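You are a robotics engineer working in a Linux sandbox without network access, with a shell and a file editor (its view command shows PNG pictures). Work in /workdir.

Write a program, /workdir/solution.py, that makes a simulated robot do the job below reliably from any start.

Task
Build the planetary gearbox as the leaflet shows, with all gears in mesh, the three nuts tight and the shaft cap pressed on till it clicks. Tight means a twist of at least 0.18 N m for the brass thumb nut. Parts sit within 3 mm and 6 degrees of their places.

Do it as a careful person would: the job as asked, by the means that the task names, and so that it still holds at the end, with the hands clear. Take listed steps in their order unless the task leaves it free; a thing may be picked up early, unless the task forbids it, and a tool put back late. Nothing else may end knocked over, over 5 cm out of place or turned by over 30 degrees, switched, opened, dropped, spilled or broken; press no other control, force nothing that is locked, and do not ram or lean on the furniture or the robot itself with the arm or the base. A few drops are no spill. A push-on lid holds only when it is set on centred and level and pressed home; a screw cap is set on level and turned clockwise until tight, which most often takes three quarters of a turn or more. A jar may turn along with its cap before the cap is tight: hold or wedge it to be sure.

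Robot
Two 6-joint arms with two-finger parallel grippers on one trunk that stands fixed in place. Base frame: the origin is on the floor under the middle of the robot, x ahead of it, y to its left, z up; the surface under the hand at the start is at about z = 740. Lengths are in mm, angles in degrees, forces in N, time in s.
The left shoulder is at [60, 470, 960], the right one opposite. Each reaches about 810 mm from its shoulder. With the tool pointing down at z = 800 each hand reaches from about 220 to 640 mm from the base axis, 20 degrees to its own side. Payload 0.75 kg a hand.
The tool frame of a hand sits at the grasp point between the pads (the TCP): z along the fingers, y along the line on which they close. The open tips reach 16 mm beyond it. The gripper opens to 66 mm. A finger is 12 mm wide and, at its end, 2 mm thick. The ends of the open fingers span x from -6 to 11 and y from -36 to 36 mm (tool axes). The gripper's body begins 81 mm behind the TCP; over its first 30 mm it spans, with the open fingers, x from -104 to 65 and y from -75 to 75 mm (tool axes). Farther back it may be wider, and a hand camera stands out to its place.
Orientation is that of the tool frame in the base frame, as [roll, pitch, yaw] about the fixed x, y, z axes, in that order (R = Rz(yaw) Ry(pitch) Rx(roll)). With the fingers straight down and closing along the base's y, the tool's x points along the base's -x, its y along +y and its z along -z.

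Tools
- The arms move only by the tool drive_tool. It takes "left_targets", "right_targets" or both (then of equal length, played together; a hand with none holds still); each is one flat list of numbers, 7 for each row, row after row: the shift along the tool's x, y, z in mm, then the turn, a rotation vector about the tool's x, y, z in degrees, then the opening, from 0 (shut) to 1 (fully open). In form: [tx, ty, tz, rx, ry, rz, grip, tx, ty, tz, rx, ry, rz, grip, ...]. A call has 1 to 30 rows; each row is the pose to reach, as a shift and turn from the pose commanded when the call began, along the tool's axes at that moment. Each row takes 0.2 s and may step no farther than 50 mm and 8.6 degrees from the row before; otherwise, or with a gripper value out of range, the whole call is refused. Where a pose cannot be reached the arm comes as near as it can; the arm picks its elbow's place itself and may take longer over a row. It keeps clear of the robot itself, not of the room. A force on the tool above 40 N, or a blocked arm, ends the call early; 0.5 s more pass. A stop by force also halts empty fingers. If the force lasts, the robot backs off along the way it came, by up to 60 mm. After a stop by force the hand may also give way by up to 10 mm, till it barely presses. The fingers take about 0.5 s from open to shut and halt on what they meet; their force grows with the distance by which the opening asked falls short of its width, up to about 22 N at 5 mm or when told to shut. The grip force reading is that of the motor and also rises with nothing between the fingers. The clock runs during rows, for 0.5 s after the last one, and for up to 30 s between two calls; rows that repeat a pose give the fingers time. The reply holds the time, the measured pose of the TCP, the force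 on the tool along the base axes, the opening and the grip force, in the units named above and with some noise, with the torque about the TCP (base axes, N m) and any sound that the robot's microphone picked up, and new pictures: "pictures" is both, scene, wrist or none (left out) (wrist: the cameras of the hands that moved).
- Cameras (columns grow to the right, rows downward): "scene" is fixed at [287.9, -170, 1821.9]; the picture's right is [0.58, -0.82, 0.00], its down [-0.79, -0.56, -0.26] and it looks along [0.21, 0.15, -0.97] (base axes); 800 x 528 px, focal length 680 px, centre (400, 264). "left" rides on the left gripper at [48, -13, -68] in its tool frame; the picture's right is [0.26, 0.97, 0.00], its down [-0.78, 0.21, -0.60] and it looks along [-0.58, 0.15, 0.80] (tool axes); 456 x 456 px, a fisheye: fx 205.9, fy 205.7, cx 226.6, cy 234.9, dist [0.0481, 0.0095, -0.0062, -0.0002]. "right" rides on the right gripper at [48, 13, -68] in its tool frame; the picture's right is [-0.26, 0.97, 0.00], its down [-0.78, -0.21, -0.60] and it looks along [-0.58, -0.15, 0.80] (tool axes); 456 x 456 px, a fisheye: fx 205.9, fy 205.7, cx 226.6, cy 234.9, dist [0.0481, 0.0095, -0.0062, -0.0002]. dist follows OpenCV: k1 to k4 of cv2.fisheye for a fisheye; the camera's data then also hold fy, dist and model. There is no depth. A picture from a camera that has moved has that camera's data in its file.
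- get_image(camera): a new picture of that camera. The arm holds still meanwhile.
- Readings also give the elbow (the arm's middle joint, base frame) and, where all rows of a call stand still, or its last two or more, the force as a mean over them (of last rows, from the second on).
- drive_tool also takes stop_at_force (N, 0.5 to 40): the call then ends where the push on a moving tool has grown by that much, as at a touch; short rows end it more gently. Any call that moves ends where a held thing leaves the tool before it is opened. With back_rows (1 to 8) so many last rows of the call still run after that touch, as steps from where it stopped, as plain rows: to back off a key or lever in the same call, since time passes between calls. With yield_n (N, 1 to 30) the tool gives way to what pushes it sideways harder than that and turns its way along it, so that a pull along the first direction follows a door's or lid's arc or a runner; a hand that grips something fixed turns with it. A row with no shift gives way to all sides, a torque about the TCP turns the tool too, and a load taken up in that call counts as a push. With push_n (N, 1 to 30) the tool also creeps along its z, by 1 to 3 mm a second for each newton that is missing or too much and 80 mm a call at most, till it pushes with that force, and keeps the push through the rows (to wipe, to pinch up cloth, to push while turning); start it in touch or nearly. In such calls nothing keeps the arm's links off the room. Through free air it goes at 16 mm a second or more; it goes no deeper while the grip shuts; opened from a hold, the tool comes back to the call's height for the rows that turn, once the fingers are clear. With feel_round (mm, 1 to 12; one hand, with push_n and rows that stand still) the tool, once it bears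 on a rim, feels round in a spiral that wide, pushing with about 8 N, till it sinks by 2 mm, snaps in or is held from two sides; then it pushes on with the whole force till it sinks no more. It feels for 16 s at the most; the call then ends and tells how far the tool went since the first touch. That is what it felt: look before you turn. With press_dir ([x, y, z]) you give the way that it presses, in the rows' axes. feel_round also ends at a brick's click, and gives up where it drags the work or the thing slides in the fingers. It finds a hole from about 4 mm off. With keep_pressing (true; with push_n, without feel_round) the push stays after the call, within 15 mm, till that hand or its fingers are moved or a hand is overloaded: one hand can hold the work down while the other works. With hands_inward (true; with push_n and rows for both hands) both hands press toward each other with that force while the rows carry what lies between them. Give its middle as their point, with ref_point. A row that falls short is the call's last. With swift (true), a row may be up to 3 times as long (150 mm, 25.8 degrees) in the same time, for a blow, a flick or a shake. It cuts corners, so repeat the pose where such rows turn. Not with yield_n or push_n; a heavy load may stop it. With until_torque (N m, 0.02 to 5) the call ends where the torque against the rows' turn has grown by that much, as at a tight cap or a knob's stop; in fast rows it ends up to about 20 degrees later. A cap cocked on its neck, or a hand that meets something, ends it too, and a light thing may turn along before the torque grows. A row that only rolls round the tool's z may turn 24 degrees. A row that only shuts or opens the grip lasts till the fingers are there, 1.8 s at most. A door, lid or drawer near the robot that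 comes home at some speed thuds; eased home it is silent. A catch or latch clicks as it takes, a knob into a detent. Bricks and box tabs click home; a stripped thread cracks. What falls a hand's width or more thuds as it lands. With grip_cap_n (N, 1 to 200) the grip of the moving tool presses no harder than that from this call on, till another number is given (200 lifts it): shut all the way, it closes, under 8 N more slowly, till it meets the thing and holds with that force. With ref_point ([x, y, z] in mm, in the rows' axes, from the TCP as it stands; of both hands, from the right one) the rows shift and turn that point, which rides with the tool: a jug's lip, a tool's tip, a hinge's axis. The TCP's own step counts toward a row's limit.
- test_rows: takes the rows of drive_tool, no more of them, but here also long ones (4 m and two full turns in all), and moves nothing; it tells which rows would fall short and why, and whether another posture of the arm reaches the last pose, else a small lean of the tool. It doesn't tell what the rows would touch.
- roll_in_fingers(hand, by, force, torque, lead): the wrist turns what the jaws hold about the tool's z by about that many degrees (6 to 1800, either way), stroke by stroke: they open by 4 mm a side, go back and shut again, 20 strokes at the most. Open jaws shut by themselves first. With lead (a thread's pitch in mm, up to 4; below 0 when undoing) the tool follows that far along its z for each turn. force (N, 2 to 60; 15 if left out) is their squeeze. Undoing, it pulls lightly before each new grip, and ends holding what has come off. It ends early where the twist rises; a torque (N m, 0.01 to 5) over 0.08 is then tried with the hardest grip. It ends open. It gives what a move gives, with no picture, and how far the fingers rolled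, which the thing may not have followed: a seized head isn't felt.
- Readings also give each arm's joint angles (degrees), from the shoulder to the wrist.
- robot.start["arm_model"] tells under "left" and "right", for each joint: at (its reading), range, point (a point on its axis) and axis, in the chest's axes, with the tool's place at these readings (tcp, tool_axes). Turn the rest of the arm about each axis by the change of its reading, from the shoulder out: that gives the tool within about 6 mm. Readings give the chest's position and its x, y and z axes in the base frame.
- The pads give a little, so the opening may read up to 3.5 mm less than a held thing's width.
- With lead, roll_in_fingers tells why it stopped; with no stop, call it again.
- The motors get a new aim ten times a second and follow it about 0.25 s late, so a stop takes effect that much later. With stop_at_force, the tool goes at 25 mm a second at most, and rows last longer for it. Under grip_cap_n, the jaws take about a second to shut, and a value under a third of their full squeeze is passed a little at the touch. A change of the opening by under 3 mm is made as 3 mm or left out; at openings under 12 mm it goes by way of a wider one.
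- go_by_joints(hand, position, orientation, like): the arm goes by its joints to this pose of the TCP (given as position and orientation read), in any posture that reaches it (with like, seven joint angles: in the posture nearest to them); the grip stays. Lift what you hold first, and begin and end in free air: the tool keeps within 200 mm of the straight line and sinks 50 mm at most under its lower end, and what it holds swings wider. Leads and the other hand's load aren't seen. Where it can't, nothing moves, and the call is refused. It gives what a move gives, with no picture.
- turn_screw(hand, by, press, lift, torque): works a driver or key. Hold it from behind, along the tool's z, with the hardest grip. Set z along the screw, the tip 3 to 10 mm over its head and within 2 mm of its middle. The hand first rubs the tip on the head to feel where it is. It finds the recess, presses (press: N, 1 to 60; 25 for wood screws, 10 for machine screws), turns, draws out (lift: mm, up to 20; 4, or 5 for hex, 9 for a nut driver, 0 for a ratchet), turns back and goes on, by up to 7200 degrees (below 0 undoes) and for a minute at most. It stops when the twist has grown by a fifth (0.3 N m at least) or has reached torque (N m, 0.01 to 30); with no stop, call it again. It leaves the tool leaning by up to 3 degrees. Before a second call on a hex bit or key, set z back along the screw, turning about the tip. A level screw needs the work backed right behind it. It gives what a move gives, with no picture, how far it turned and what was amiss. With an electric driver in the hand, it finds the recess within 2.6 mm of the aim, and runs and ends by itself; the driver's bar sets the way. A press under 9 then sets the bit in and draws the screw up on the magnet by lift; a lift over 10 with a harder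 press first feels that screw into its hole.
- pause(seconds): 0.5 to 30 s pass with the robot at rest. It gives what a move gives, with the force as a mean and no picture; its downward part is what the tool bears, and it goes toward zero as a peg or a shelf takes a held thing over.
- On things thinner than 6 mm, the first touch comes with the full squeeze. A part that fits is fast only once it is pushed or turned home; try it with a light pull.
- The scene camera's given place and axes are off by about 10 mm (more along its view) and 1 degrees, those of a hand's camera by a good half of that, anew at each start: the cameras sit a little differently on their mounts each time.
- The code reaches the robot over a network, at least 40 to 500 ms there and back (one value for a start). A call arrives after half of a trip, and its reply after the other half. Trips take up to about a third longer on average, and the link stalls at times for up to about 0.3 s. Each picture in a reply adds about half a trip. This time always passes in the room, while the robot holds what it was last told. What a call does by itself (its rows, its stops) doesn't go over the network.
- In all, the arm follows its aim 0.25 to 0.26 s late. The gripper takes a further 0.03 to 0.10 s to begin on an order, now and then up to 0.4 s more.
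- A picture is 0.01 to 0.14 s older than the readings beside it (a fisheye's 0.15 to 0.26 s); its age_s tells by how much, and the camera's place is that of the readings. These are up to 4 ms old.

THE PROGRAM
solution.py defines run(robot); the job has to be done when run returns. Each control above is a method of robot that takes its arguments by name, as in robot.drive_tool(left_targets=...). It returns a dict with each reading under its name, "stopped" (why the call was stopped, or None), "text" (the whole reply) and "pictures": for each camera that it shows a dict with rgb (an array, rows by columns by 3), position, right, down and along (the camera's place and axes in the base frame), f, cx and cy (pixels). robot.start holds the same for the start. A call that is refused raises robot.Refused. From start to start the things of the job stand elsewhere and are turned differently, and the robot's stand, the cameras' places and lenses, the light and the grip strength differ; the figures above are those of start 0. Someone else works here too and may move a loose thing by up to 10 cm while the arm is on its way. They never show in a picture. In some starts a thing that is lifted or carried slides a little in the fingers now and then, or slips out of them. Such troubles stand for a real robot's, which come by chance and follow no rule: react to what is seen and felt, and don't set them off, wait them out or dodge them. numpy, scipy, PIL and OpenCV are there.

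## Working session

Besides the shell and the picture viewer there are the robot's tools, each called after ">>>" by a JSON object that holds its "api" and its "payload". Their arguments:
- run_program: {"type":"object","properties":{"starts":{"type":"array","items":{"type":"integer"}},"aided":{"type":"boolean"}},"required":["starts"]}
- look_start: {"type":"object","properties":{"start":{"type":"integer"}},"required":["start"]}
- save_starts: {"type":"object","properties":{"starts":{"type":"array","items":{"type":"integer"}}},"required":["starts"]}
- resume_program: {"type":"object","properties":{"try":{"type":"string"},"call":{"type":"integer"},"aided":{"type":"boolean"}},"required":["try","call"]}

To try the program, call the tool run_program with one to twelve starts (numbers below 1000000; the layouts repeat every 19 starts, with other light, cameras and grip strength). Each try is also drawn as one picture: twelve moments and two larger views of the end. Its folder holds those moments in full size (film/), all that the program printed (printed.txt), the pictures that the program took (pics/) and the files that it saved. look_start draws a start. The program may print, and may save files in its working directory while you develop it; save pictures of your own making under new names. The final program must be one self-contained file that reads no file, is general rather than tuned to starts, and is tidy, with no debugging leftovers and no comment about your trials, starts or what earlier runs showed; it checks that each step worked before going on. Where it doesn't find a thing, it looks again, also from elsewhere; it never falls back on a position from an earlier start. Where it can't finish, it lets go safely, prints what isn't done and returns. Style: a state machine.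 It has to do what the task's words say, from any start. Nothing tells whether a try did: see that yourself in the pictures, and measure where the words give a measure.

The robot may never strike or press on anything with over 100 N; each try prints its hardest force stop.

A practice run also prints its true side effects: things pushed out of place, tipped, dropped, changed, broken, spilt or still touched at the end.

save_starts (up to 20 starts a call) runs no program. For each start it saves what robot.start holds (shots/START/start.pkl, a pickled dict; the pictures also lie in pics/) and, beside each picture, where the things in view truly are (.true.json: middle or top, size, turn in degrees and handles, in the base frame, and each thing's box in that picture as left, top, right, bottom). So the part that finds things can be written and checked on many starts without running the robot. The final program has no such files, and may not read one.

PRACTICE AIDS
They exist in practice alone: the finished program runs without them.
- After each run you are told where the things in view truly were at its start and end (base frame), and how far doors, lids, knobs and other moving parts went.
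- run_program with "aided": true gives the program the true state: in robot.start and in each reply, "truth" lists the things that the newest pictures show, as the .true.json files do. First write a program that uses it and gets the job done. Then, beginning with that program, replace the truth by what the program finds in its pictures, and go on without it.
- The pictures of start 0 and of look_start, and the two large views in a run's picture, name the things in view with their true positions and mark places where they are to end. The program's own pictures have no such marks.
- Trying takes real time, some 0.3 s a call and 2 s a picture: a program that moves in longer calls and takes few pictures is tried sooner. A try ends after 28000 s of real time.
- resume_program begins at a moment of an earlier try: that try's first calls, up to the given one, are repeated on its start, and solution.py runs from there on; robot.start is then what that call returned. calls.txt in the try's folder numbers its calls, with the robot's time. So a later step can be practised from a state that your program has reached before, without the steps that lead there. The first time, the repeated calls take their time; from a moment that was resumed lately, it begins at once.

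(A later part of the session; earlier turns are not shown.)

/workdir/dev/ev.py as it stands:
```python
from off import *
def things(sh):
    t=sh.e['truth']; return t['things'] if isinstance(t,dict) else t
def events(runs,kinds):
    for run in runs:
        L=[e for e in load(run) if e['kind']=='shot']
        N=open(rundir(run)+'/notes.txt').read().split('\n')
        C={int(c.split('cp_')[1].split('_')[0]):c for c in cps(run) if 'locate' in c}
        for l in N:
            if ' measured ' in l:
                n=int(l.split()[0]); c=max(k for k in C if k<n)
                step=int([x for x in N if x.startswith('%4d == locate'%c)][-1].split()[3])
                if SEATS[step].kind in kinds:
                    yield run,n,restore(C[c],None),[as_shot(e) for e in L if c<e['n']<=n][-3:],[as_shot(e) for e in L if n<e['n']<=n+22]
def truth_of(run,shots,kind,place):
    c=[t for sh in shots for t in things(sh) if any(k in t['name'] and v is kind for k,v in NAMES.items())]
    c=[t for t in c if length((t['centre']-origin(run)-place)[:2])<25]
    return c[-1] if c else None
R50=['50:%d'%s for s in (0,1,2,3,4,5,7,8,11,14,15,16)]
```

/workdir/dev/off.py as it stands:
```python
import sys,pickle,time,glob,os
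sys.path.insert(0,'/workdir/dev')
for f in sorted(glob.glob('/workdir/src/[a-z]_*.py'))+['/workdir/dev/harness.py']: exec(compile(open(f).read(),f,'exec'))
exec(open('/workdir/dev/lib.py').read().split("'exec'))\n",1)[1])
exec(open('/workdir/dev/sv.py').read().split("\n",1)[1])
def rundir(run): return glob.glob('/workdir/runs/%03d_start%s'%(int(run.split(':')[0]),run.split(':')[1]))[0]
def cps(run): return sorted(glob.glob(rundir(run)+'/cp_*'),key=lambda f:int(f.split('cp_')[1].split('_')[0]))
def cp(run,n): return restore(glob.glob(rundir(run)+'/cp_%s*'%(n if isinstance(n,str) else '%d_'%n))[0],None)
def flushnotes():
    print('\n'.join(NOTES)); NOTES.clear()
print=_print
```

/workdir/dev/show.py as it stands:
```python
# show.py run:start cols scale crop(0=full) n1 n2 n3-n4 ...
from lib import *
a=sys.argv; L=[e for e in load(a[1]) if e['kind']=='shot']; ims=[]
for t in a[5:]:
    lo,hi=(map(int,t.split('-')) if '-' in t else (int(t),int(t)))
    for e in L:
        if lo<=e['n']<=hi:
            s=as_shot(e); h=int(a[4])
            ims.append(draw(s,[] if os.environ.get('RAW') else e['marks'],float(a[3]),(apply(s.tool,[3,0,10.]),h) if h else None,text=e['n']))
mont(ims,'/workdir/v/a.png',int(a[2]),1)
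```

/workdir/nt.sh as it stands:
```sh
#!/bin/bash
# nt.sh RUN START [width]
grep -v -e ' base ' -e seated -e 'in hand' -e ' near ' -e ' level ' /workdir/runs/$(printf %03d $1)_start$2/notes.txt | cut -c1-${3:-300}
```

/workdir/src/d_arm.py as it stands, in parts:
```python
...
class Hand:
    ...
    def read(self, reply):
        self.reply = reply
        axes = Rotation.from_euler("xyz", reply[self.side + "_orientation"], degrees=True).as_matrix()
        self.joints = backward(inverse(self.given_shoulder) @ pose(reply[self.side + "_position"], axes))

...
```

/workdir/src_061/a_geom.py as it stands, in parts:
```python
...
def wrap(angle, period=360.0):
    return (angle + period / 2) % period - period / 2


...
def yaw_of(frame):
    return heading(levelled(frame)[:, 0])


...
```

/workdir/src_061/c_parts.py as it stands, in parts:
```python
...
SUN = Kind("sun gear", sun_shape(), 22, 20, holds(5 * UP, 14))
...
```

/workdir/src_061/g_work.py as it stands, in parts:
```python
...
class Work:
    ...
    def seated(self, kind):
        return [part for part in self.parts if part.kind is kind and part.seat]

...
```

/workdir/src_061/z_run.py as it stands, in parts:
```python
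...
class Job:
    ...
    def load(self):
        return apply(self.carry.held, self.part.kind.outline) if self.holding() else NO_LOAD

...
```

```bash
cd /workdir && for d in runs/062_start*; do echo "== $d"; grep -e '!!' -e 'TEST' -e ' strokes ' -e Traceback $d/notes.txt | cut -c1-150; done
```

```text
== runs/062_start1001
 127   strokes left 10.71 33 46.0 [-59.  49.  63.  32.  59.  96.] holder [ -1. -76.   0.] [ 34.  51.  72.  37.  37. 109.]
 151   TEST start (-14.0, -90.0)
 169   TEST 0.18 29 twist 0.0 yaw (-32.0, -90.0) no stop
 179   TEST 0.1 29 twist 0.12 yaw (116.0, -90.0) no stop
 189   TEST 0.05 29 twist 0.06 yaw (266.0, -90.0) no stop
 245   TEST quick 0.03 (163.0, -90.0)
 247   TEST quick 0.08 (122.0, -90.0)
 249   TEST quick 0.07 (81.0, -90.0)
 251   TEST quick 0.06 (39.0, -90.0)
 253   TEST quick 0.18 (6.0, -90.0)
 255   TEST quick 0.2 (5.0, -90.0)
 257   TEST 0.18 29 twist 0.25 yaw (3.0, -90.0) no stop
 259   TEST 0.22 29 twist 0.2 yaw (1.0, -90.0) no stop
 261   TEST 0.26 29 twist 0.29 yaw (-1.0, -90.0) no stop
 265   TEST 0.18 15 twist -0.02 yaw (-2.0, -90.0) stopped in row 15 (left hand): the torque grew by the amount asked; the commanded pose is now the me
 267   TEST 0.3 29 twist 0.18 yaw (-2.0, -91.0) no stop
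 269   TEST 0.18 29 twist 0.19 yaw (-4.0, -91.0) no stop
 273   TEST 0.14 29 twist -0.09 yaw (-4.0, -91.0) stopped in row 3 (left hand): the torque grew by the amount asked; the commanded pose is now the mea
 275   TEST 0.22 15 twist 0.17 yaw (-4.0, -92.0) no stop
 277   TEST 0.35 29 twist 0.19 yaw (-5.0, -92.0) no stop
 279   TEST 0.2 29 twist 0.15 yaw (-6.0, -92.0) no stop
 283   TEST 0.24 29 twist -0.01 yaw (-7.0, -92.0) stopped in row 29 (left hand): the held thing left the tool; the commanded pose is now the measured 
== runs/062_start1003
 117   strokes left 10.67 33 46.0 [-59.  50.  62.  36.  59.  98.] holder [ -0. -76.   0.] [ 33.  52.  71.  37.  38. 111.]
 137   TEST start (-11.0, -91.0)
 155   TEST 0.18 29 twist 0.12 yaw (-35.0, -91.0) no stop
 165   TEST 0.1 29 twist 0.07 yaw (114.0, -91.0) no stop
 175   TEST 0.05 29 twist 0.04 yaw (263.0, -92.0) no stop
 231   TEST quick 0.06 (158.0, -92.0)
 233   TEST quick 0.03 (115.0, -92.0)
 235   TEST quick 0.02 (73.0, -92.0)
 237   TEST quick 0.11 (31.0, -92.0)
 239   TEST quick 0.22 (5.0, -92.0)
 241   TEST quick 0.16 (4.0, -92.0)
 243   TEST 0.18 29 twist 0.22 yaw (3.0, -93.0) no stop
 245   TEST 0.22 29 twist 0.31 yaw (1.0, -93.0) no stop
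 247   TEST 0.26 29 twist 0.23 yaw (-1.0, -93.0) no stop
 249   TEST 0.18 15 twist 0.22 yaw (-1.0, -93.0) no stop
 251   TEST 0.3 29 twist 0.25 yaw (-2.0, -93.0) no stop
 255   TEST 0.18 29 twist -0.23 yaw (-3.0, -93.0) stopped in row 16 (left hand): the torque grew by the amount asked; the commanded pose is now the me
 259   TEST 0.14 29 twist -0.12 yaw (-3.0, -93.0) stopped in row 3 (left hand): the torque grew by the amount asked; the commanded pose is now the mea
 261   TEST 0.22 15 twist 0.23 yaw (-4.0, -94.0) no stop
 263   TEST 0.35 29 twist 0.15 yaw (-5.0, -94.0) no stop
 265   TEST 0.2 29 twist 0.2 yaw (-7.0, -94.0) no stop
 267   TEST 0.24 29 twist 0.13 yaw (-7.0, -95.0) no stop
== runs/062_start1007
 128   strokes left 10.69 33 46.0 [-61.  51.  59.  39.  62. 101.] holder [ -2. -77.   0.] [ 34.  50.  73.  38.  35. 112.]
 155   TEST start (-133.0, 29.0)
 173   TEST 0.18 29 twist 0.1 yaw (-160.0, 29.0) no stop
 183   TEST 0.1 29 twist 0.04 yaw (-10.0, 29.0) no stop
 193   TEST 0.05 29 twist 0.02 yaw (137.0, 29.0) no stop
 249   TEST quick 0.05 (17.0, 28.0)
 251   TEST quick 0.04 (-27.0, 28.0)
 253   TEST quick 0.07 (-71.0, 28.0)
 255   TEST quick 0.2 (-114.0, 28.0)
 257   TEST quick 0.27 (-120.0, 28.0)
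 259   TEST 0.18 29 twist 0.28 yaw (-122.0, 28.0) no stop
 261   TEST 0.22 29 twist 0.28 yaw (-124.0, 28.0) no stop
 263   TEST 0.26 29 twist 0.16 yaw (-125.0, 28.0) no stop
 265   TEST 0.18 15 twist 0.11 yaw (-126.0, 28.0) no stop
 267   TEST 0.3 29 twist 0.1 yaw (-127.0, 28.0) no stop
 269   TEST 0.18 29 twist 0.05 yaw (-129.0, 28.0) no stop
 273   TEST 0.14 29 twist -0.26 yaw (-129.0, 28.0) stopped in row 4 (left hand): the torque grew by the amount asked; the commanded pose is now the me
 277   TEST 0.22 15 twist -0.16 yaw (-128.0, 27.0) stopped in row 4 (left hand): the torque grew by the amount asked; the commanded pose is now the me
 279   TEST 0.35 29 twist 0.13 yaw (-130.0, 27.0) no stop
 283   TEST 0.2 29 twist -0.17 yaw (-131.0, 27.0) stopped in row 8 (left hand): the torque grew by the amount asked; the commanded pose is now the mea
 285   TEST 0.24 29 twist 0.14 yaw (-132.0, 27.0) no stop
== runs/062_start1009
 112   strokes left 10.69 33 46.0 [-59.  50.  61.  35.  60.  99.] holder [ -0. -76.   0.] [ 33.  52.  70.  37.  40. 109.]
 137   TEST start (-6.0, -90.0)
 155   TEST 0.18 29 twist 0.14 yaw (-24.0, -90.0) no stop
 165   TEST 0.1 29 twist 0.1 yaw (126.0, -90.0) no stop
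 175   TEST 0.05 29 twist 0.07 yaw (-87.0, -90.0) no stop
 231   TEST quick 0.02 (176.0, -90.0)
 233   TEST quick 0.01 (132.0, -90.0)
 235   TEST quick 0.06 (89.0, -90.0)
 237   TEST quick 0.04 (46.0, -90.0)
 239   TEST quick 0.2 (19.0, -90.0)
 241   TEST quick 0.18 (10.0, -91.0)
 245   TEST 0.18 29 twist -0.15 yaw (8.0, -91.0) stopped in row 25 (left hand): the torque grew by the amount asked; the commanded pose is now the mea
 249   TEST 0.22 29 twist -0.14 yaw (7.0, -91.0) stopped in row 11 (left hand): the torque grew by the amount asked; the commanded pose is now the mea
 251   TEST 0.26 29 twist 0.13 yaw (5.0, -91.0) no stop
 255   TEST 0.18 15 twist -0.15 yaw (5.0, -92.0) stopped in row 15 (left hand): the torque grew by the amount asked; the commanded pose is now the mea
 257   TEST 0.3 29 twist 0.31 yaw (3.0, -92.0) no stop
 261   TEST 0.18 29 twist -0.11 yaw (2.0, -92.0) stopped in row 15 (left hand): the torque grew by the amount asked; the commanded pose is now the mea
 265   TEST 0.14 29 twist -0.15 yaw (2.0, -93.0) stopped in row 28 (left hand): the torque grew by the amount asked; the commanded pose is now the mea
 267   TEST 0.22 15 twist 0.24 yaw (1.0, -93.0) no stop
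 269   TEST 0.35 29 twist 0.22 yaw (0.0, -93.0) no stop
 271   TEST 0.2 29 twist 0.14 yaw (0.0, -93.0) no stop
 273   TEST 0.24 29 twist 0.12 yaw (-1.0, -93.0) no stop
== runs/062_start1010
 110   strokes left 10.63 33 46.0 [-57.  49.  64.  31.  58.  99.] holder [ -0. -76.   0.] [ 34.  53.  68.  34.  41. 118.]
 129   TEST start (-14.0, -90.0)
 147   TEST 0.18 29 twist 0.02 yaw (-35.0, -90.0) no stop
 157   TEST 0.1 29 twist -0.01 yaw (115.0, -90.0) no stop
 167   TEST 0.05 29 twist 0.07 yaw (265.0, -90.0) no stop
 223   TEST quick 0.01 (162.0, -91.0)
 225   TEST quick 0.02 (120.0, -91.0)
 227   TEST quick -0.01 (78.0, -91.0)
 229   TEST quick 0.11 (36.0, -91.0)
 231   TEST quick 0.39 (-1.0, -91.0)
 235   TEST 0.18 29 twist -0.11 yaw (-2.0, -91.0) stopped in row 16 (left hand): the torque grew by the amount asked; the commanded pose is now the me
 239   TEST 0.22 29 twist -0.18 yaw (-4.0, -91.0) stopped in row 16 (left hand): the torque grew by the amount asked; the commanded pose is now the me
 243   TEST 0.26 29 twist -0.16 yaw (-4.0, -92.0) stopped in row 18 (left hand): the torque grew by the amount asked; the commanded pose is now the me
 247   TEST 0.18 15 twist -0.18 yaw (-4.0, -92.0) stopped in row 2 (left hand): the torque grew by the amount asked; the commanded pose is now the mea
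 249   TEST 0.3 29 twist 0.2 yaw (-6.0, -92.0) no stop
 253   TEST 0.18 29 twist -0.2 yaw (-7.0, -92.0) stopped in row 4 (left hand): the torque grew by the amount asked; the commanded pose is now the meas
 257   TEST 0.14 29 twist -0.19 yaw (-7.0, -92.0) stopped in row 4 (left hand): the torque grew by the amount asked; the commanded pose is now the mea
 261   TEST 0.22 15 twist -0.21 yaw (-7.0, -92.0) stopped in row 3 (left hand): the torque grew by the amount asked; the commanded pose is now the mea
 263   TEST 0.35 29 twist 0.13 yaw (-8.0, -93.0) no stop
 267   TEST 0.2 29 twist -0.16 yaw (-8.0, -93.0) stopped in row 7 (left hand): the torque grew by the amount asked; the commanded pose is now the meas
 269   TEST 0.24 29 twist 0.13 yaw (-10.0, -93.0) no stop
== runs/062_start74
 113   strokes right 10.75 33 46.0 [  52.   42.   77.  -11.   30. -160.] holder [ 1. 76.  0.] [ -32.   48.   78.  -41.   33. -110.]
 130   TEST start (11.0, -90.0)
 148   TEST 0.18 29 twist 0.07 yaw (-6.0, -90.0) no stop
 158   TEST 0.1 29 twist 0.12 yaw (149.0, -90.0) no stop
 168   TEST 0.05 29 twist 0.07 yaw (-59.0, -90.0) no stop
 224   TEST quick 0.04 (219.0, -90.0)
 226   TEST quick 0.12 (179.0, -91.0)
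 228   TEST quick 0.05 (141.0, -91.0)
 230   TEST quick 0.06 (100.0, -91.0)
 232   TEST quick 0.11 (58.0, -91.0)
 234   TEST quick 0.19 (34.0, -91.0)
 236   TEST quick 0.1 (30.0, -91.0)
 238   TEST 0.18 29 twist 0.11 yaw (28.0, -91.0) no stop
 240   TEST 0.22 29 twist 0.16 yaw (27.0, -91.0) no stop
 242   TEST 0.26 29 twist 0.11 yaw (25.0, -91.0) no stop
 244   TEST 0.18 15 twist 0.08 yaw (24.0, -91.0) no stop
 246   TEST 0.3 29 twist 0.11 yaw (23.0, -91.0) no stop
 248   TEST 0.18 29 twist 0.19 yaw (22.0, -91.0) no stop
 252   TEST 0.14 29 twist 0.0 yaw (21.0, -91.0) stopped in row 25 (right hand): the held thing left the tool; the commanded pose is now the measured o
 254   TEST 0.22 15 twist 0.17 yaw (20.0, -91.0) no stop
 256   TEST 0.35 29 twist 0.22 yaw (19.0, -91.0) no stop
 258   TEST 0.2 29 twist 0.27 yaw (18.0, -91.0) no stop
 260   TEST 0.24 29 twist 0.22 yaw (17.0, -91.0) no stop
```

```bash
cd /workdir; ./nt.sh 61 1007 220 | tail -22; for s in 1000 1003 1005; do ./nt.sh 61 $s 220 | tail -12 | grep -e result -e pressed -e lowered -e touched; done; cd dev; python3 - <<'EOF'
from ev import *
for s in (1007,1000,1003):
    L=load('61:%d'%s)
    for e in L:
        if e['kind']=='call':
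            h=[l for l in e['r']['text'].split('\n') if l.startswith('heard')]
            if h: print(s,e['n'],h)
EOF
```

```text
1279   lowered to 2.2 owed 4.8: 21.8(-0.6 -0.1) 21.6(-1.1 0.0) 20.1(-0.2 0.6) 20.8(0.1 -1.0) 20.7(0.1 -1.0) 20.4(-0.9 -0.1) 20.8(-1.7 -0.3) 20.2(-0.6 0.2) 18.6(0.1 -0.2) 17.5(-0.0 -0.4) 16.8(-0.9 -1.7) J 14.4(1.7 1.1) 13
1281 == check 16 right t 2660.9
1284   result [-0.43 -0.54  0.17] lean 4.01 yaw -149.99 0.79 306
1284 == advance 16 right t 2666.7
1284 == choose 17 right t 2666.7
1284 == locate 17 right t 2666.7
1287   sighted cap 0.4 [ -88.  -450.     6.5]
1287   measured [ -86.62 -448.36   -3.32] lean 0.0 yaw -0.0 0.87 176
1287 == take 17 right t 2676.6
1287   carry right 5.81  [-14.   9.  73.] lean 33 width 19 [ 22.  33. 113. -44.  49. -43.] [  50.   49.   61.  -11.   36. -159.]
1293   beside -0.43
1294   gripped -0.43 18.0
1296 == hover 17 right t 2690.3
1299 == insert 17 right t 2698.5
1312   lowered to -0.0 owed 2.4: 13.0(-1.2 -0.4) 11.3(-0.9 0.2) 9.9(-0.8 0.4) 8.3(1.2 0.9) 6.8(1.1 0.7) 7.3(-0.6 -1.6) J 4.4(1.0 0.2) 2.8(1.0 0.7) 1.2(-0.6 1.0) 0.4(-1.0 1.6) J -0.0(-0.6 -0.4)
1314 == check 17 right t 2714.2
1317   result [-0.09  0.23 -0.58] lean 0.14 yaw 117.28 0.94 172
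1317 == press_cap 17 right t 2719.7
1317 == advance 17 right t 2719.7
1317 == finish 18 right t 2719.7
1320 == report 18 right t 2735.3
1320 PRINT The gearbox is built.
1349   lowered to 0.2 owed 2.0: 7.7(1.1 1.6) 8.5(-0.5 -0.2) 6.0(-0.3 0.2) 4.3(-0.3 0.2) 4.3(-0.8 -0.6) J 2.8(0.4 0.6) 2.7(0.1 0.4) J 0.2(0.0 -0.1)
1354   result [ 0.34  0.35 -1.83] lean 0.13 yaw 53.6 0.8 151
1362   touched 0.32 4.3
1363   pressed 6 10.9 heard: snap
1197   lowered to -0.4 owed 0.0: 8.4(-0.8 0.2) 8.1(-1.1 0.6) 7.1(-1.3 0.9) 1.8(1.3 1.1) -0.4(1.6 1.8)
1202   result [ 0.42 -0.15 -0.37] lean 0.12 yaw 92.56 0.78 149
1210   touched -1.48 2.8
1211   pressed 6 11.0 heard: snap
1283   lowered to 0.1 owed 0.0: 7.1(-1.3 0.1) 5.0(0.3 -0.2) 5.0(0.2 -0.7) J 0.1(1.4 0.5)
1288   result [ 0.67  0.31 -0.71] lean 0.08 yaw 55.83 0.94 177
1297   touched -0.94 3.9
1298   pressed 6 9.5 
1299   pressed 10 14.6 heard: snap
1007 1313 ['heard: snap']
1000 1363 ['heard: snap']
1003 1211 ['heard: snap']
```

```bash
cd /workdir && ./nt.sh 61 1010 200 | sed -n '/choose 17/,$p' | cut -c1-200 | head -90
```

```text
1476 == choose 17 right t 2910.9
1476 == locate 17 right t 2910.9
1479   sighted cap 0.35 [-134.  -354.     6.5]
1479   measured [-133.67 -350.94    6.51] lean 0.0 yaw -0.0 0.88 165
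1479 == take 17 right t 2919.9
1479   carry right 4.46  [-2.  3. 74.] lean 33 width 19 [ 40.  28. 122. -55.  45. -43.] [  49.   53.   54.  -13.   43. -157.]
1484   beside 0.43
1485   gripped 0.43 17.8
1487 == hover 17 right t 2932.2
1490 == insert 17 right t 2939.2
1504   lowered to 0.8 owed 4.6: 11.1(-0.7 -1.4) 8.4(-0.3 1.3) 8.1(0.1 1.0) 5.5(0.2 0.6) 6.6(-0.8 -1.5) J 4.7(0.0 0.7) 5.0(-0.1 0.1) J 1.1(-0.3 0.9) 1.1(-0.5 0.9) J 0.9(-0.7 -1.4) 0.5(-1.0 -0.5) J 0.8(
1506 == check 17 right t 2958.1
1509   result [ 0.59  0.35 -2.55] lean 0.06 yaw 80.4 0.81 152
1509 == press_cap 17 right t 2963.7
1516   touched 1.4 5.4
1517   pressed 6 10.6 heard: snap
1519 == advance 17 right t 2973.6
1519 == finish 18 right t 2973.6
1521 == report 18 right t 2984.0
1521 PRINT The gearbox is built.
```

```bash
cd /workdir/dev; timeout 550 python3 - <<'EOF'
from ev import *
for d in sorted(glob.glob('/workdir/runs/05[578]_start*')):
    N=open(d+'/notes.txt').read()
    if 'press_cap' not in N: continue
    run='%d:%s'%(int(d.split('/')[-1][:3]),d.split('start')[1])
    early='pressed' not in N
    if not early and not d.endswith('0'): continue
    L=load(run); n0=int([l for l in N.split('\n') if '== insert 17' in l][-1].split()[0])
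    s=''
    for e in L:
        if e['n']<n0: continue
        if e['kind']=='call':
            if 'heard' in e['r']['text']: s+=' SNAP@%d F%s'%(e['n'],[e['r'][x+'_force'][2] for x in('left','right')])
        else:
            th=e['truth']['things'] if isinstance(e['truth'],dict) else e['truth']
            c=[t for t in th if 'cap' in t['name']]; sun=[t for t in th if 'sun' in t['name']]
            if c: s+=' %d:%s/%s sun %s'%(e['n'],c[0]['foot_top_z'],c[0]['tilt'],sun[0]['foot_top_z'][1] if sun else '')
    print(run,'early' if early else '',s)
EOF
```

```text
55:50   SNAP@922 F[0.4, 11.6]
57:60   SNAP@1477 F[0.2, 1.5]
58:100   SNAP@999 F[11.5, -0.6]
```

```bash
cd /workdir && ./nt.sh 61 1010 200 | sed -n '/choose 16/,/choose 17/p' | cut -c1-170 | grep -v '== locate' | head -70
```

```text
1280 == choose 16 right t 2576.3
1283   sighted crank 0.57 [ 108. -150.    0.]
1283   measured [ 109.25 -149.98   -0.12] lean 0.0 yaw -90.13 0.9 349
1283 == take 16 right t 2602.0
1283   carry right 12.76 relay [  20. -140.    0.] lean 33 width 14 [ 22.  56.  59.  26.  42. 132.] [ 26.  42.  88.  36.  27. 124.]
1290   beside 0.47
1291   gripped 0.47 14.0
1293 == lay_down 16 right t 2631.0
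1300   laid 1.95
1305   sighted crank 0.51 [  21.56 -139.76    0.  ]
1305   measured [  21.83 -139.04    0.86] lean 0.0 yaw -90.12 0.89 345
1305 == take 16 right t 2647.9
1305   carry right 3.68  [-2.  3. 57.] lean 37 width 26 [25. 52. 72. 45. 45. 97.] [ 39.  60.  45.  31.  54. 124.]
1311   beside 0.28
1312   gripped 0.28 26.0
1314 == hover 16 right t 2659.8
1317 == insert 16 right t 2665.7
1338   lowered to 9.8 owed 7.4: 21.7(0.5 -0.7) 21.7(0.1 -0.9) 21.5(0.1 -0.9) 21.4(0.2 -0.9) 20.2(0.5 0.1) 20.1(0.5 0.2) 15.8(0.9 0.5) 14.8(-1.0 0.2) 14.9(-1.3 -0.2) J 14.
1340 == hover 16 right t 2695.8
1343 == insert 16 right t 2701.4
1362   lowered to 11.8 owed 8.6: 21.3(0.7 0.3) 21.4(0.2 0.2) 21.3(-0.1 0.1) 20.7(-0.5 0.1) 17.9(-0.3 0.5) 17.7(-0.6 0.3) 13.3(2.3 0.9) 12.3(-1.4 -0.3) 12.2(-0.5 0.2) J 11
1364 == hover 16 right t 2728.0
1366 == find_base 16 right t 2738.7
1368 == hover 16 right t 2749.1
1372 == insert 16 right t 2764.2
1372 PRINT crank: it is not above its seat
1372 !! it is not above its seat
1372 == hover 16 right t 2764.2
1373 PRINT crank: it has shifted in the fingers
1373 !! it has shifted in the fingers
1373 == hover 16 right t 2766.8
1373 == put_aside 16 right t 2766.8
1373 == lay_down 16 right t 2766.8
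1380   laid 0.67
1385   sighted crank 0.48 [  20.22 -139.97    0.  ]
1385   measured [  20.45 -139.25    0.93] lean 0.0 yaw -179.62 0.71 278
1385 == take 16 right t 2784.6
1385   carry right 2.85  [-3.  2. 57.] lean 37 width 26 [  41.   47.   84.  -51.   26. -104.] [  53.   56.   52.  -33.   46. -123.]
1391   beside -0.14
1392   gripped -0.14 25.8
1394 == hover 16 right t 2796.2
1397 == insert 16 right t 2802.2
1422   lowered to 10.3 owed 9.9: 23.9(-0.8 -1.5) 21.4(0.2 -1.0) 20.7(0.7 0.3) 19.8(0.8 0.1) 19.8(0.6 -0.4) 20.1(0.1 -0.2) 20.0(-0.3 -0.3) J 16.7(-0.6 0.1) 16.7(-0.9 0.5) 
1424 PRINT crank: it does not go in
1424 !! it does not go in
1424 == put_aside 16 right t 2838.4
1424 == lay_down 16 right t 2838.4
1431   laid 1.25
1433 PRINT crank: it had to be laid down once more
1433 !! it had to be laid down once more
1436   sighted crank 0.49 [  21.22 -138.53    0.  ]
1436   measured [  21.63 -138.18    0.52] lean 0.0 yaw 179.76 0.79 314
1436 == take 16 right t 2856.6
1436   carry right 2.7  [-2.  2. 57.] lean 33 width 26 [  41.   48.   80.  -38.   30. -117.] [  50.   55.   53.  -20.   44. -144.]
1442   beside 0.6
1443   gripped 0.6 26.0
1445 == hover 16 right t 2868.2
1448 == insert 16 right t 2874.4
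1471   lowered to 1.4 owed 3.5: 22.9(-0.4 0.6) 21.9(-0.3 0.5) 22.3(-0.8 -0.4) 22.0(-0.7 -0.3) 18.2(1.7 1.2) 18.8(0.5 -1.2) J 17.5(-0.5 0.7) 17.4(-0.6 0.4) J 14.5(1.7 0.7)
1473 == check 16 right t 2905.2
1476   result [-0.7   0.05  0.47] lean 3.26 yaw -164.17 0.82 298
1476 == advance 16 right t 2910.9
1476 == choose 17 right t 2910.9
```

```bash
cd /workdir && grep -n -e 'lowered' -e 'in hand' -e 'seated sun' -e '== hover 16' runs/061_start1010/notes.txt | awk '$2>1300 || $1 ~ /:13[0-9][0-9]/ || $1 ~ /:14[0-7][0-9]/' | cut -d: -f2- | cut -c1-330 | head -60; cd dev; python3 show.py 61:1010 4 2.2 75 1317 1343 1372 1397 1448 1474-1476
```

```text
1116   in hand [ 0.11  0.19 -0.11  0.6  -0.42 -2.28] 0.75 67
1117   in hand [-0.09  0.27 -0.11  0.42 -0.12 -0.33] 0.62 57
1117   seated sun gear [14.24  1.11 -0.17] 0.36 25
1119   in hand [-0.09  0.25 -0.11  0.5  -0.13  0.17] 0.58 54
1127   lowered to 0.1 owed 2.0: 8.9(-1.0 -0.8) 6.3(-0.1 0.3) 4.0(0.7 0.8) 3.6(0.2 0.8) 2.5(-0.3 0.8) 0.1(-0.4 0.9)
1133   seated sun gear [-0.25 -0.41  0.25] 0.34 53
1293   in hand [-0.93 -0.51  0.27  2.02 -1.71  0.79] 0.94 121
1294   in hand [-0.86 -0.37  0.45  1.99 -1.8   0.82] 0.91 118
1314   in hand [-0.15  0.49 -0.42  1.17 -0.26 -0.46] 0.83 133
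1314 == hover 16 right t 2659.8
1315   in hand [ 0.01 -0.83  0.2   1.13 -0.38 -0.48] 0.75 118
1315   seated sun gear [ 6.67  2.34 -0.4 ] 0.77 20
1317   in hand [-0.59 -0.76 -0.3   1.18 -0.3  -0.57] 0.7 112
1338   lowered to 9.8 owed 7.4: 21.7(0.5 -0.7) 21.7(0.1 -0.9) 21.5(0.1 -0.9) 21.4(0.2 -0.9) 20.2(0.5 0.1) 20.1(0.5 0.2) 15.8(0.9 0.5) 14.8(-1.0 0.2) 14.9(-1.3 -0.2) J 14.7(0.4 -0.6) J 11.9(1.7 1.4) 10.7(0.9 0.0) J 10.5(-0.5 -0.8) J 10.1(0.2 -0.1) J 10.2(-0.4 0.1) J 10.3(-0.3 -0.4) J 10.3(0.1 -0.1) J 10.3(0.2 0.1) J 9.8(-0.4 -1.1
1340 == hover 16 right t 2695.8
1341   in hand [-0.08 -4.08  1.78  1.2  -0.36 -0.35] 0.69 100
1341   seated sun gear [ 7.65 -0.04 -0.15] 0.64 23
1343   in hand [-0.3  -3.84  1.49  1.24 -0.29 -0.44] 0.74 107
1362   lowered to 11.8 owed 8.6: 21.3(0.7 0.3) 21.4(0.2 0.2) 21.3(-0.1 0.1) 20.7(-0.5 0.1) 17.9(-0.3 0.5) 17.7(-0.6 0.3) 13.3(2.3 0.9) 12.3(-1.4 -0.3) 12.2(-0.5 0.2) J 11.2(0.1 -0.0) J 11.7(1.0 -0.8) J 11.7(-0.2 -0.1) J 11.9(-0.8 -1.6) J 11.6(-0.1 0.0) J 11.7(0.6 1.4) J 11.8(-1.4 -0.9)
1364 == hover 16 right t 2728.0
1366   in hand [-0.86 -5.03  1.46  1.37 -0.05 -0.71] 0.67 96
1368   in hand [-0.64 -3.41  1.66  1.11 -0.12 -0.29] 0.71 101
1368 == hover 16 right t 2749.1
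1370   in hand [-0.97 -4.99  1.66  1.45 -0.07 -0.77] 0.64 92
1370   seated sun gear [ 6.43 -0.26  1.16] 0.68 19
1372   in hand [-0.65  1.31  2.9   1.36 -0.31 -0.38] 0.69 97
1372 == hover 16 right t 2764.2
1373   in hand [-1.47  0.95  2.2   1.38 -0.04 -0.64] 0.69 97
1373   seated sun gear [13.19  0.66 -0.09] 0.63 33
1373 == hover 16 right t 2766.8
1374   in hand [-1.17  1.24  2.61  1.33 -0.19 -0.46] 0.76 106
1394   in hand [-0.33 -1.01  0.04  0.38  0.12 -0.04] 0.75 122
1394 == hover 16 right t 2796.2
1395   in hand [-0.12 -0.75  0.11  0.4   0.09  0.06] 0.69 110
1395   seated sun gear [11.81 -1.19 -0.6 ] 0.65 22
1397   in hand [-0.37 -0.64 -0.03  0.37  0.07  0.09] 0.66 105
1422   lowered to 10.3 owed 9.9: 23.9(-0.8 -1.5) 21.4(0.2 -1.0) 20.7(0.7 0.3) 19.8(0.8 0.1) 19.8(0.6 -0.4) 20.1(0.1 -0.2) 20.0(-0.3 -0.3) J 16.7(-0.6 0.1) 16.7(-0.9 0.5) 15.1(-0.1 -0.1) J 13.2(0.9 0.1) 11.5(1.3 0.2) J 10.9(-0.3 1.5) 11.8(-1.6 -0.5) J 10.4(-0.6 0.3) J 10.5(-0.7 -0.1) J 10.4(-0.5 0.2) J 10.4(-1.0 0.6) J 10.5(-0.8 
1425   in hand [-0.39 -0.68 -0.36  0.31  0.1  -0.  ] 0.74 117
1445   in hand [-0.21 -1.    0.44  1.08  0.25 -0.01] 0.69 112
1445 == hover 16 right t 2868.2
1446   in hand [-0.2  -0.85  0.38  1.07  0.25  0.08] 0.64 104
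1446   seated sun gear [-1.37  0.8   0.22] 0.5 21
1448   in hand [ 0.16 -0.53  0.62  1.13  0.17  0.09] 0.74 120
1471   lowered to 1.4 owed 3.5: 22.9(-0.4 0.6) 21.9(-0.3 0.5) 22.3(-0.8 -0.4) 22.0(-0.7 -0.3) 18.2(1.7 1.2) 18.8(0.5 -1.2) J 17.5(-0.5 0.7) 17.4(-0.6 0.4) J 14.5(1.7 0.7) 14.8(0.1 -0.6) J 12.4(0.8 0.5) 11.9(0.9 0.6) J 9.9(0.6 0.9) 6.9(0.8 1.7) 5.9(0.1 0.2) J 5.1(-0.6 0.5) 4.9(-0.6 0.4) J 2.6(-0.0 0.7) 2.6(-0.0 0.7) J 2.3(-0.3 0.
1476   seated sun gear [18.43  0.8  -0.26] 0.49 76
1487   in hand [-0.05  0.2  -0.73  0.26 -0.36  0.07] 0.68 39
1488   in hand [-0.05  0.2  -0.73  0.14 -0.25  0.57] 0.61 35
1488   seated sun gear [-1.32 -0.12  0.14] 0.84 27
1490   in hand [-0.06  0.21 -0.73  0.18 -0.18  0.45] 0.63 36
1504   lowered to 0.8 owed 4.6: 11.1(-0.7 -1.4) 8.4(-0.3 1.3) 8.1(0.1 1.0) 5.5(0.2 0.6) 6.6(-0.8 -1.5) J 4.7(0.0 0.7) 5.0(-0.1 0.1) J 1.1(-0.3 0.9) 1.1(-0.5 0.9) J 0.9(-0.7 -1.4) 0.5(-1.0 -0.5) J 0.8(-0.0 -0.2)
1509   seated sun gear [13.28  0.92 -2.46] 0.48 54
```

View /workdir/v/a.png

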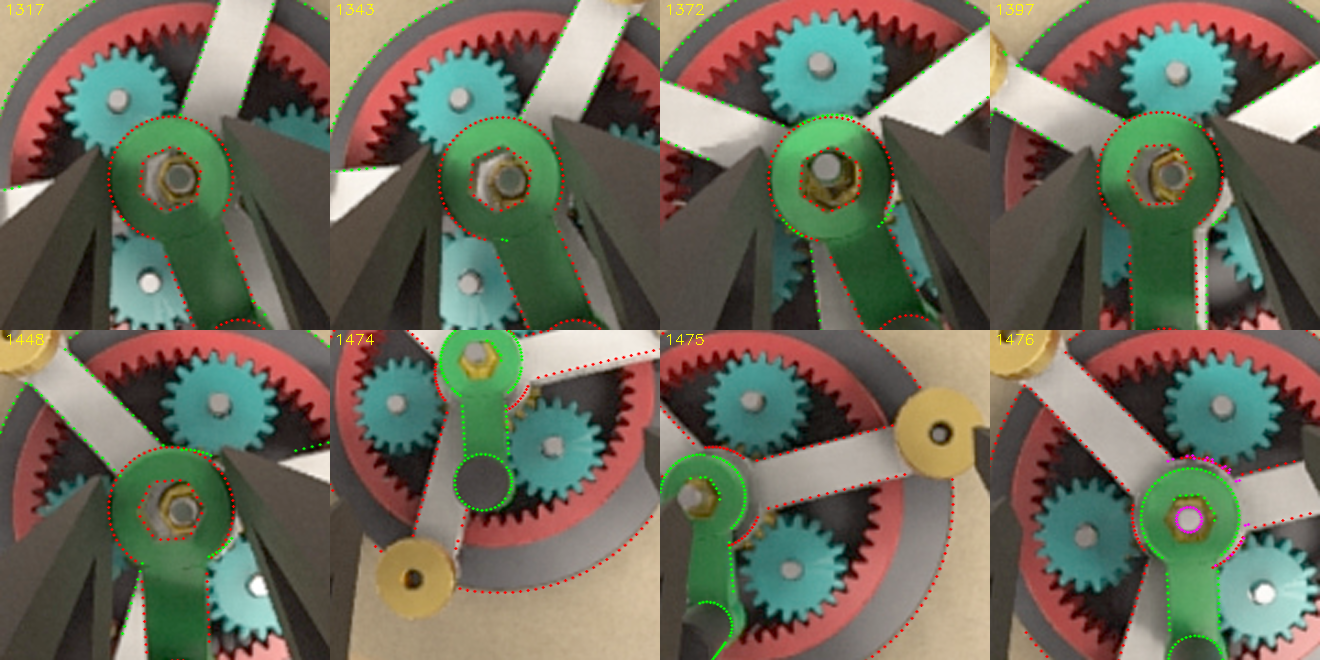

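```bash
cd /workdir/dev; cat > hx.py <<'EOF'
from ev import *
import re
for d in sorted(glob.glob('/workdir/runs/05[578]_start*')):
    N=open(d+'/notes.txt').read().split('\n')
    if not any('== insert 16' in l for l in N): continue
    run='%d:%s'%(int(d.split('/')[-1][:3]),d.split('start')[1])
    L=[e for e in load(run) if e['kind']=='shot']
    def at(s): return [int(l.split()[0]) for l in N if '== '+s+' ' in l]
    def tru(n):
        for e in [e for e in L if e['n']<=n][::-1]:
            th=e['truth']['things'] if isinstance(e['truth'],dict) else e['truth']
            s=[t for t in th if 'sun' in t['name']]; c=[t for t in th if 'cover' in t['name']]
            if s and c: return s[0]['yaw']-wrap(c[0]['yaw']+90,120), s[0]['yaw']
    def est(name):
        j=cp(run,name); return yaw_of(j.work.seated(SUN)[0].frame)-yaw_of(j.work.base)
    a,b,c=at('check 12')[-1],at('choose 13')[0],at('hover 16')[0]
    try:
        t1,t2=tru(b)[0],tru(c)[0]
        e0,e1,e2=est('%d_check'%a),est('%d_choose'%b),est('%d_hover'%c)
    except Exception as x: print(run,x); continue
    fol=[l.split('gear')[1] for l in N if 'seated sun' in l and int(l.split()[0])==b]
    print(run,'true turn %d'%(t2-t1),'| before check %.0f (mod20)'%wrap(e0-t1+30,20),'after check %.0f'%wrap(e1-t1+30,60),'at crank %.0f'%wrap(e2-t2+30,60),'inserts',len(at('insert 16')),fol[-1:] )
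EOF
timeout 570 python3 hx.py
```

```text
55:38 true turn 1 | before check -10 (mod20) after check -30 at crank -29 inserts 3 [' [-0.57  0.48 -0.44] 0.37 53']
55:39 true turn 0 | before check 10 (mod20) after check 30 at crank 21 inserts 1 [' [-0.64  0.48 -0.32] 0.38 56']
55:41 true turn 0 | before check -8 (mod20) after check -28 at crank -30 inserts 4 [' [-3.06  0.14  0.37] 0.34 53']
55:43 true turn 0 | before check 9 (mod20) after check 28 at crank -18 inserts 1 [' [-0.77 -0.09 -0.34] 0.43 62']
55:46 true turn 0 | before check 9 (mod20) after check 29 at crank 27 inserts 4 [' [-0.95 -0.38 -0.56] 0.36 55']
55:47 true turn 1 | before check -9 (mod20) after check -29 at crank 27 inserts 1 [' [16.64  0.36 -0.88] 0.38 57']
55:50 true turn -1 | before check 9 (mod20) after check 29 at crank -30 inserts 2 [' [-0.23 -0.58 -0.95] 0.44 61']
55:51 true turn 0 | before check 9 (mod20) after check 29 at crank 13 inserts 3 [' [-0.74  0.11 -0.22] 0.35 52']
55:54 true turn 0 | before check 10 (mod20) after check 30 at crank 30 inserts 6 [' [ 0.27 -0.16  0.23] 0.4 54']
57:58 true turn -2 | before check 10 (mod20) after check 10 at crank 19 inserts 1 [' [-0.43 -0.   -0.71] 0.36 58']
57:60 true turn -2 | before check 10 (mod20) after check 30 at crank 30 inserts 5 [' [-1.93  0.67 -0.56] 0.35 51']
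57:62 true turn 1 | before check 10 (mod20) after check 29 at crank 27 inserts 1 [' [-0.75 -0.28  0.02] 0.42 58']
57:64 true turn 2 | before check 10 (mod20) after check 29 at crank 26 inserts 1 [' [18.67 -0.01  0.05] 0.44 57']
57:67 true turn -2 | before check -10 (mod20) after check -30 at crank 28 inserts 1 [' [16.32  0.55 -0.64] 0.33 47']
57:68 true turn 0 | before check -10 (mod20) after check 29 at crank -29 inserts 1 [' [18.5  -0.07  0.03] 0.41 55']
57:71 true turn 3 | before check 9 (mod20) after check 29 at crank -24 inserts 1 [' [-0.62  0.18  0.04] 0.47 69']
57:73 true turn -1 | before check -10 (mod20) after check 30 at crank -29 inserts 1 [' [-0.71 -0.2   0.02] 0.42 62']
58:100 true turn 1 | before check 10 (mod20) after check 30 at crank 29 inserts 1 [' [ 0.06 -0.13 -0.1 ] 0.41 63']
58:102 true turn 2 | before check 10 (mod20) after check -29 at crank 27 inserts 1 [' [0.69 0.06 0.54] 0.42 59']
58:103 true turn 0 | before check -10 (mod20) after check -30 at crank -30 inserts 1 [' [ 1.47 -0.79 -0.7 ] 0.39 55']
58:106 true turn 0 | before check -8 (mod20) after check 29 at crank 29 inserts 1 [' [16.88  0.01  0.42] 0.43 61']
58:109 true turn -2 | before check 9 (mod20) after check -30 at crank 29 inserts 1 [' [ 1.34 -0.38 -0.3 ] 0.43 62']
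58:111 true turn -2 | before check -9 (mod20) after check -30 at crank 24 inserts 1 [' [-0.45 -0.28  0.07] 0.52 75']
58:113 true turn 1 | before check -5 (mod20) after check -25 at crank -29 inserts 1 [' [-3.39 -0.77  1.38] 0.33 44']
58:44 true turn 0 | before check 10 (mod20) after check 30 at crank -28 inserts 1 [' [ 2.76 -0.41 -0.82] 0.34 50']
58:74 true turn 0 | before check -10 (mod20) after check -29 at crank 29 inserts 1 [' [ 0.86 -0.14 -0.75] 0.41 53']
58:95 true turn 0 | before check -10 (mod20) after check -30 at crank -21 inserts 1 [' [ 1.02 -0.54  0.1 ] 0.35 48']
58:96 true turn 1 | before check 9 (mod20) after check -30 at crank 21 inserts 1 [' [ 0.88 -0.25 -0.73] 0.41 63']
58:99 true turn -1 | before check 9 (mod20) after check 29 at crank 22 inserts 1 [' [16.71  0.07 -1.9 ] 0.39 69']
```

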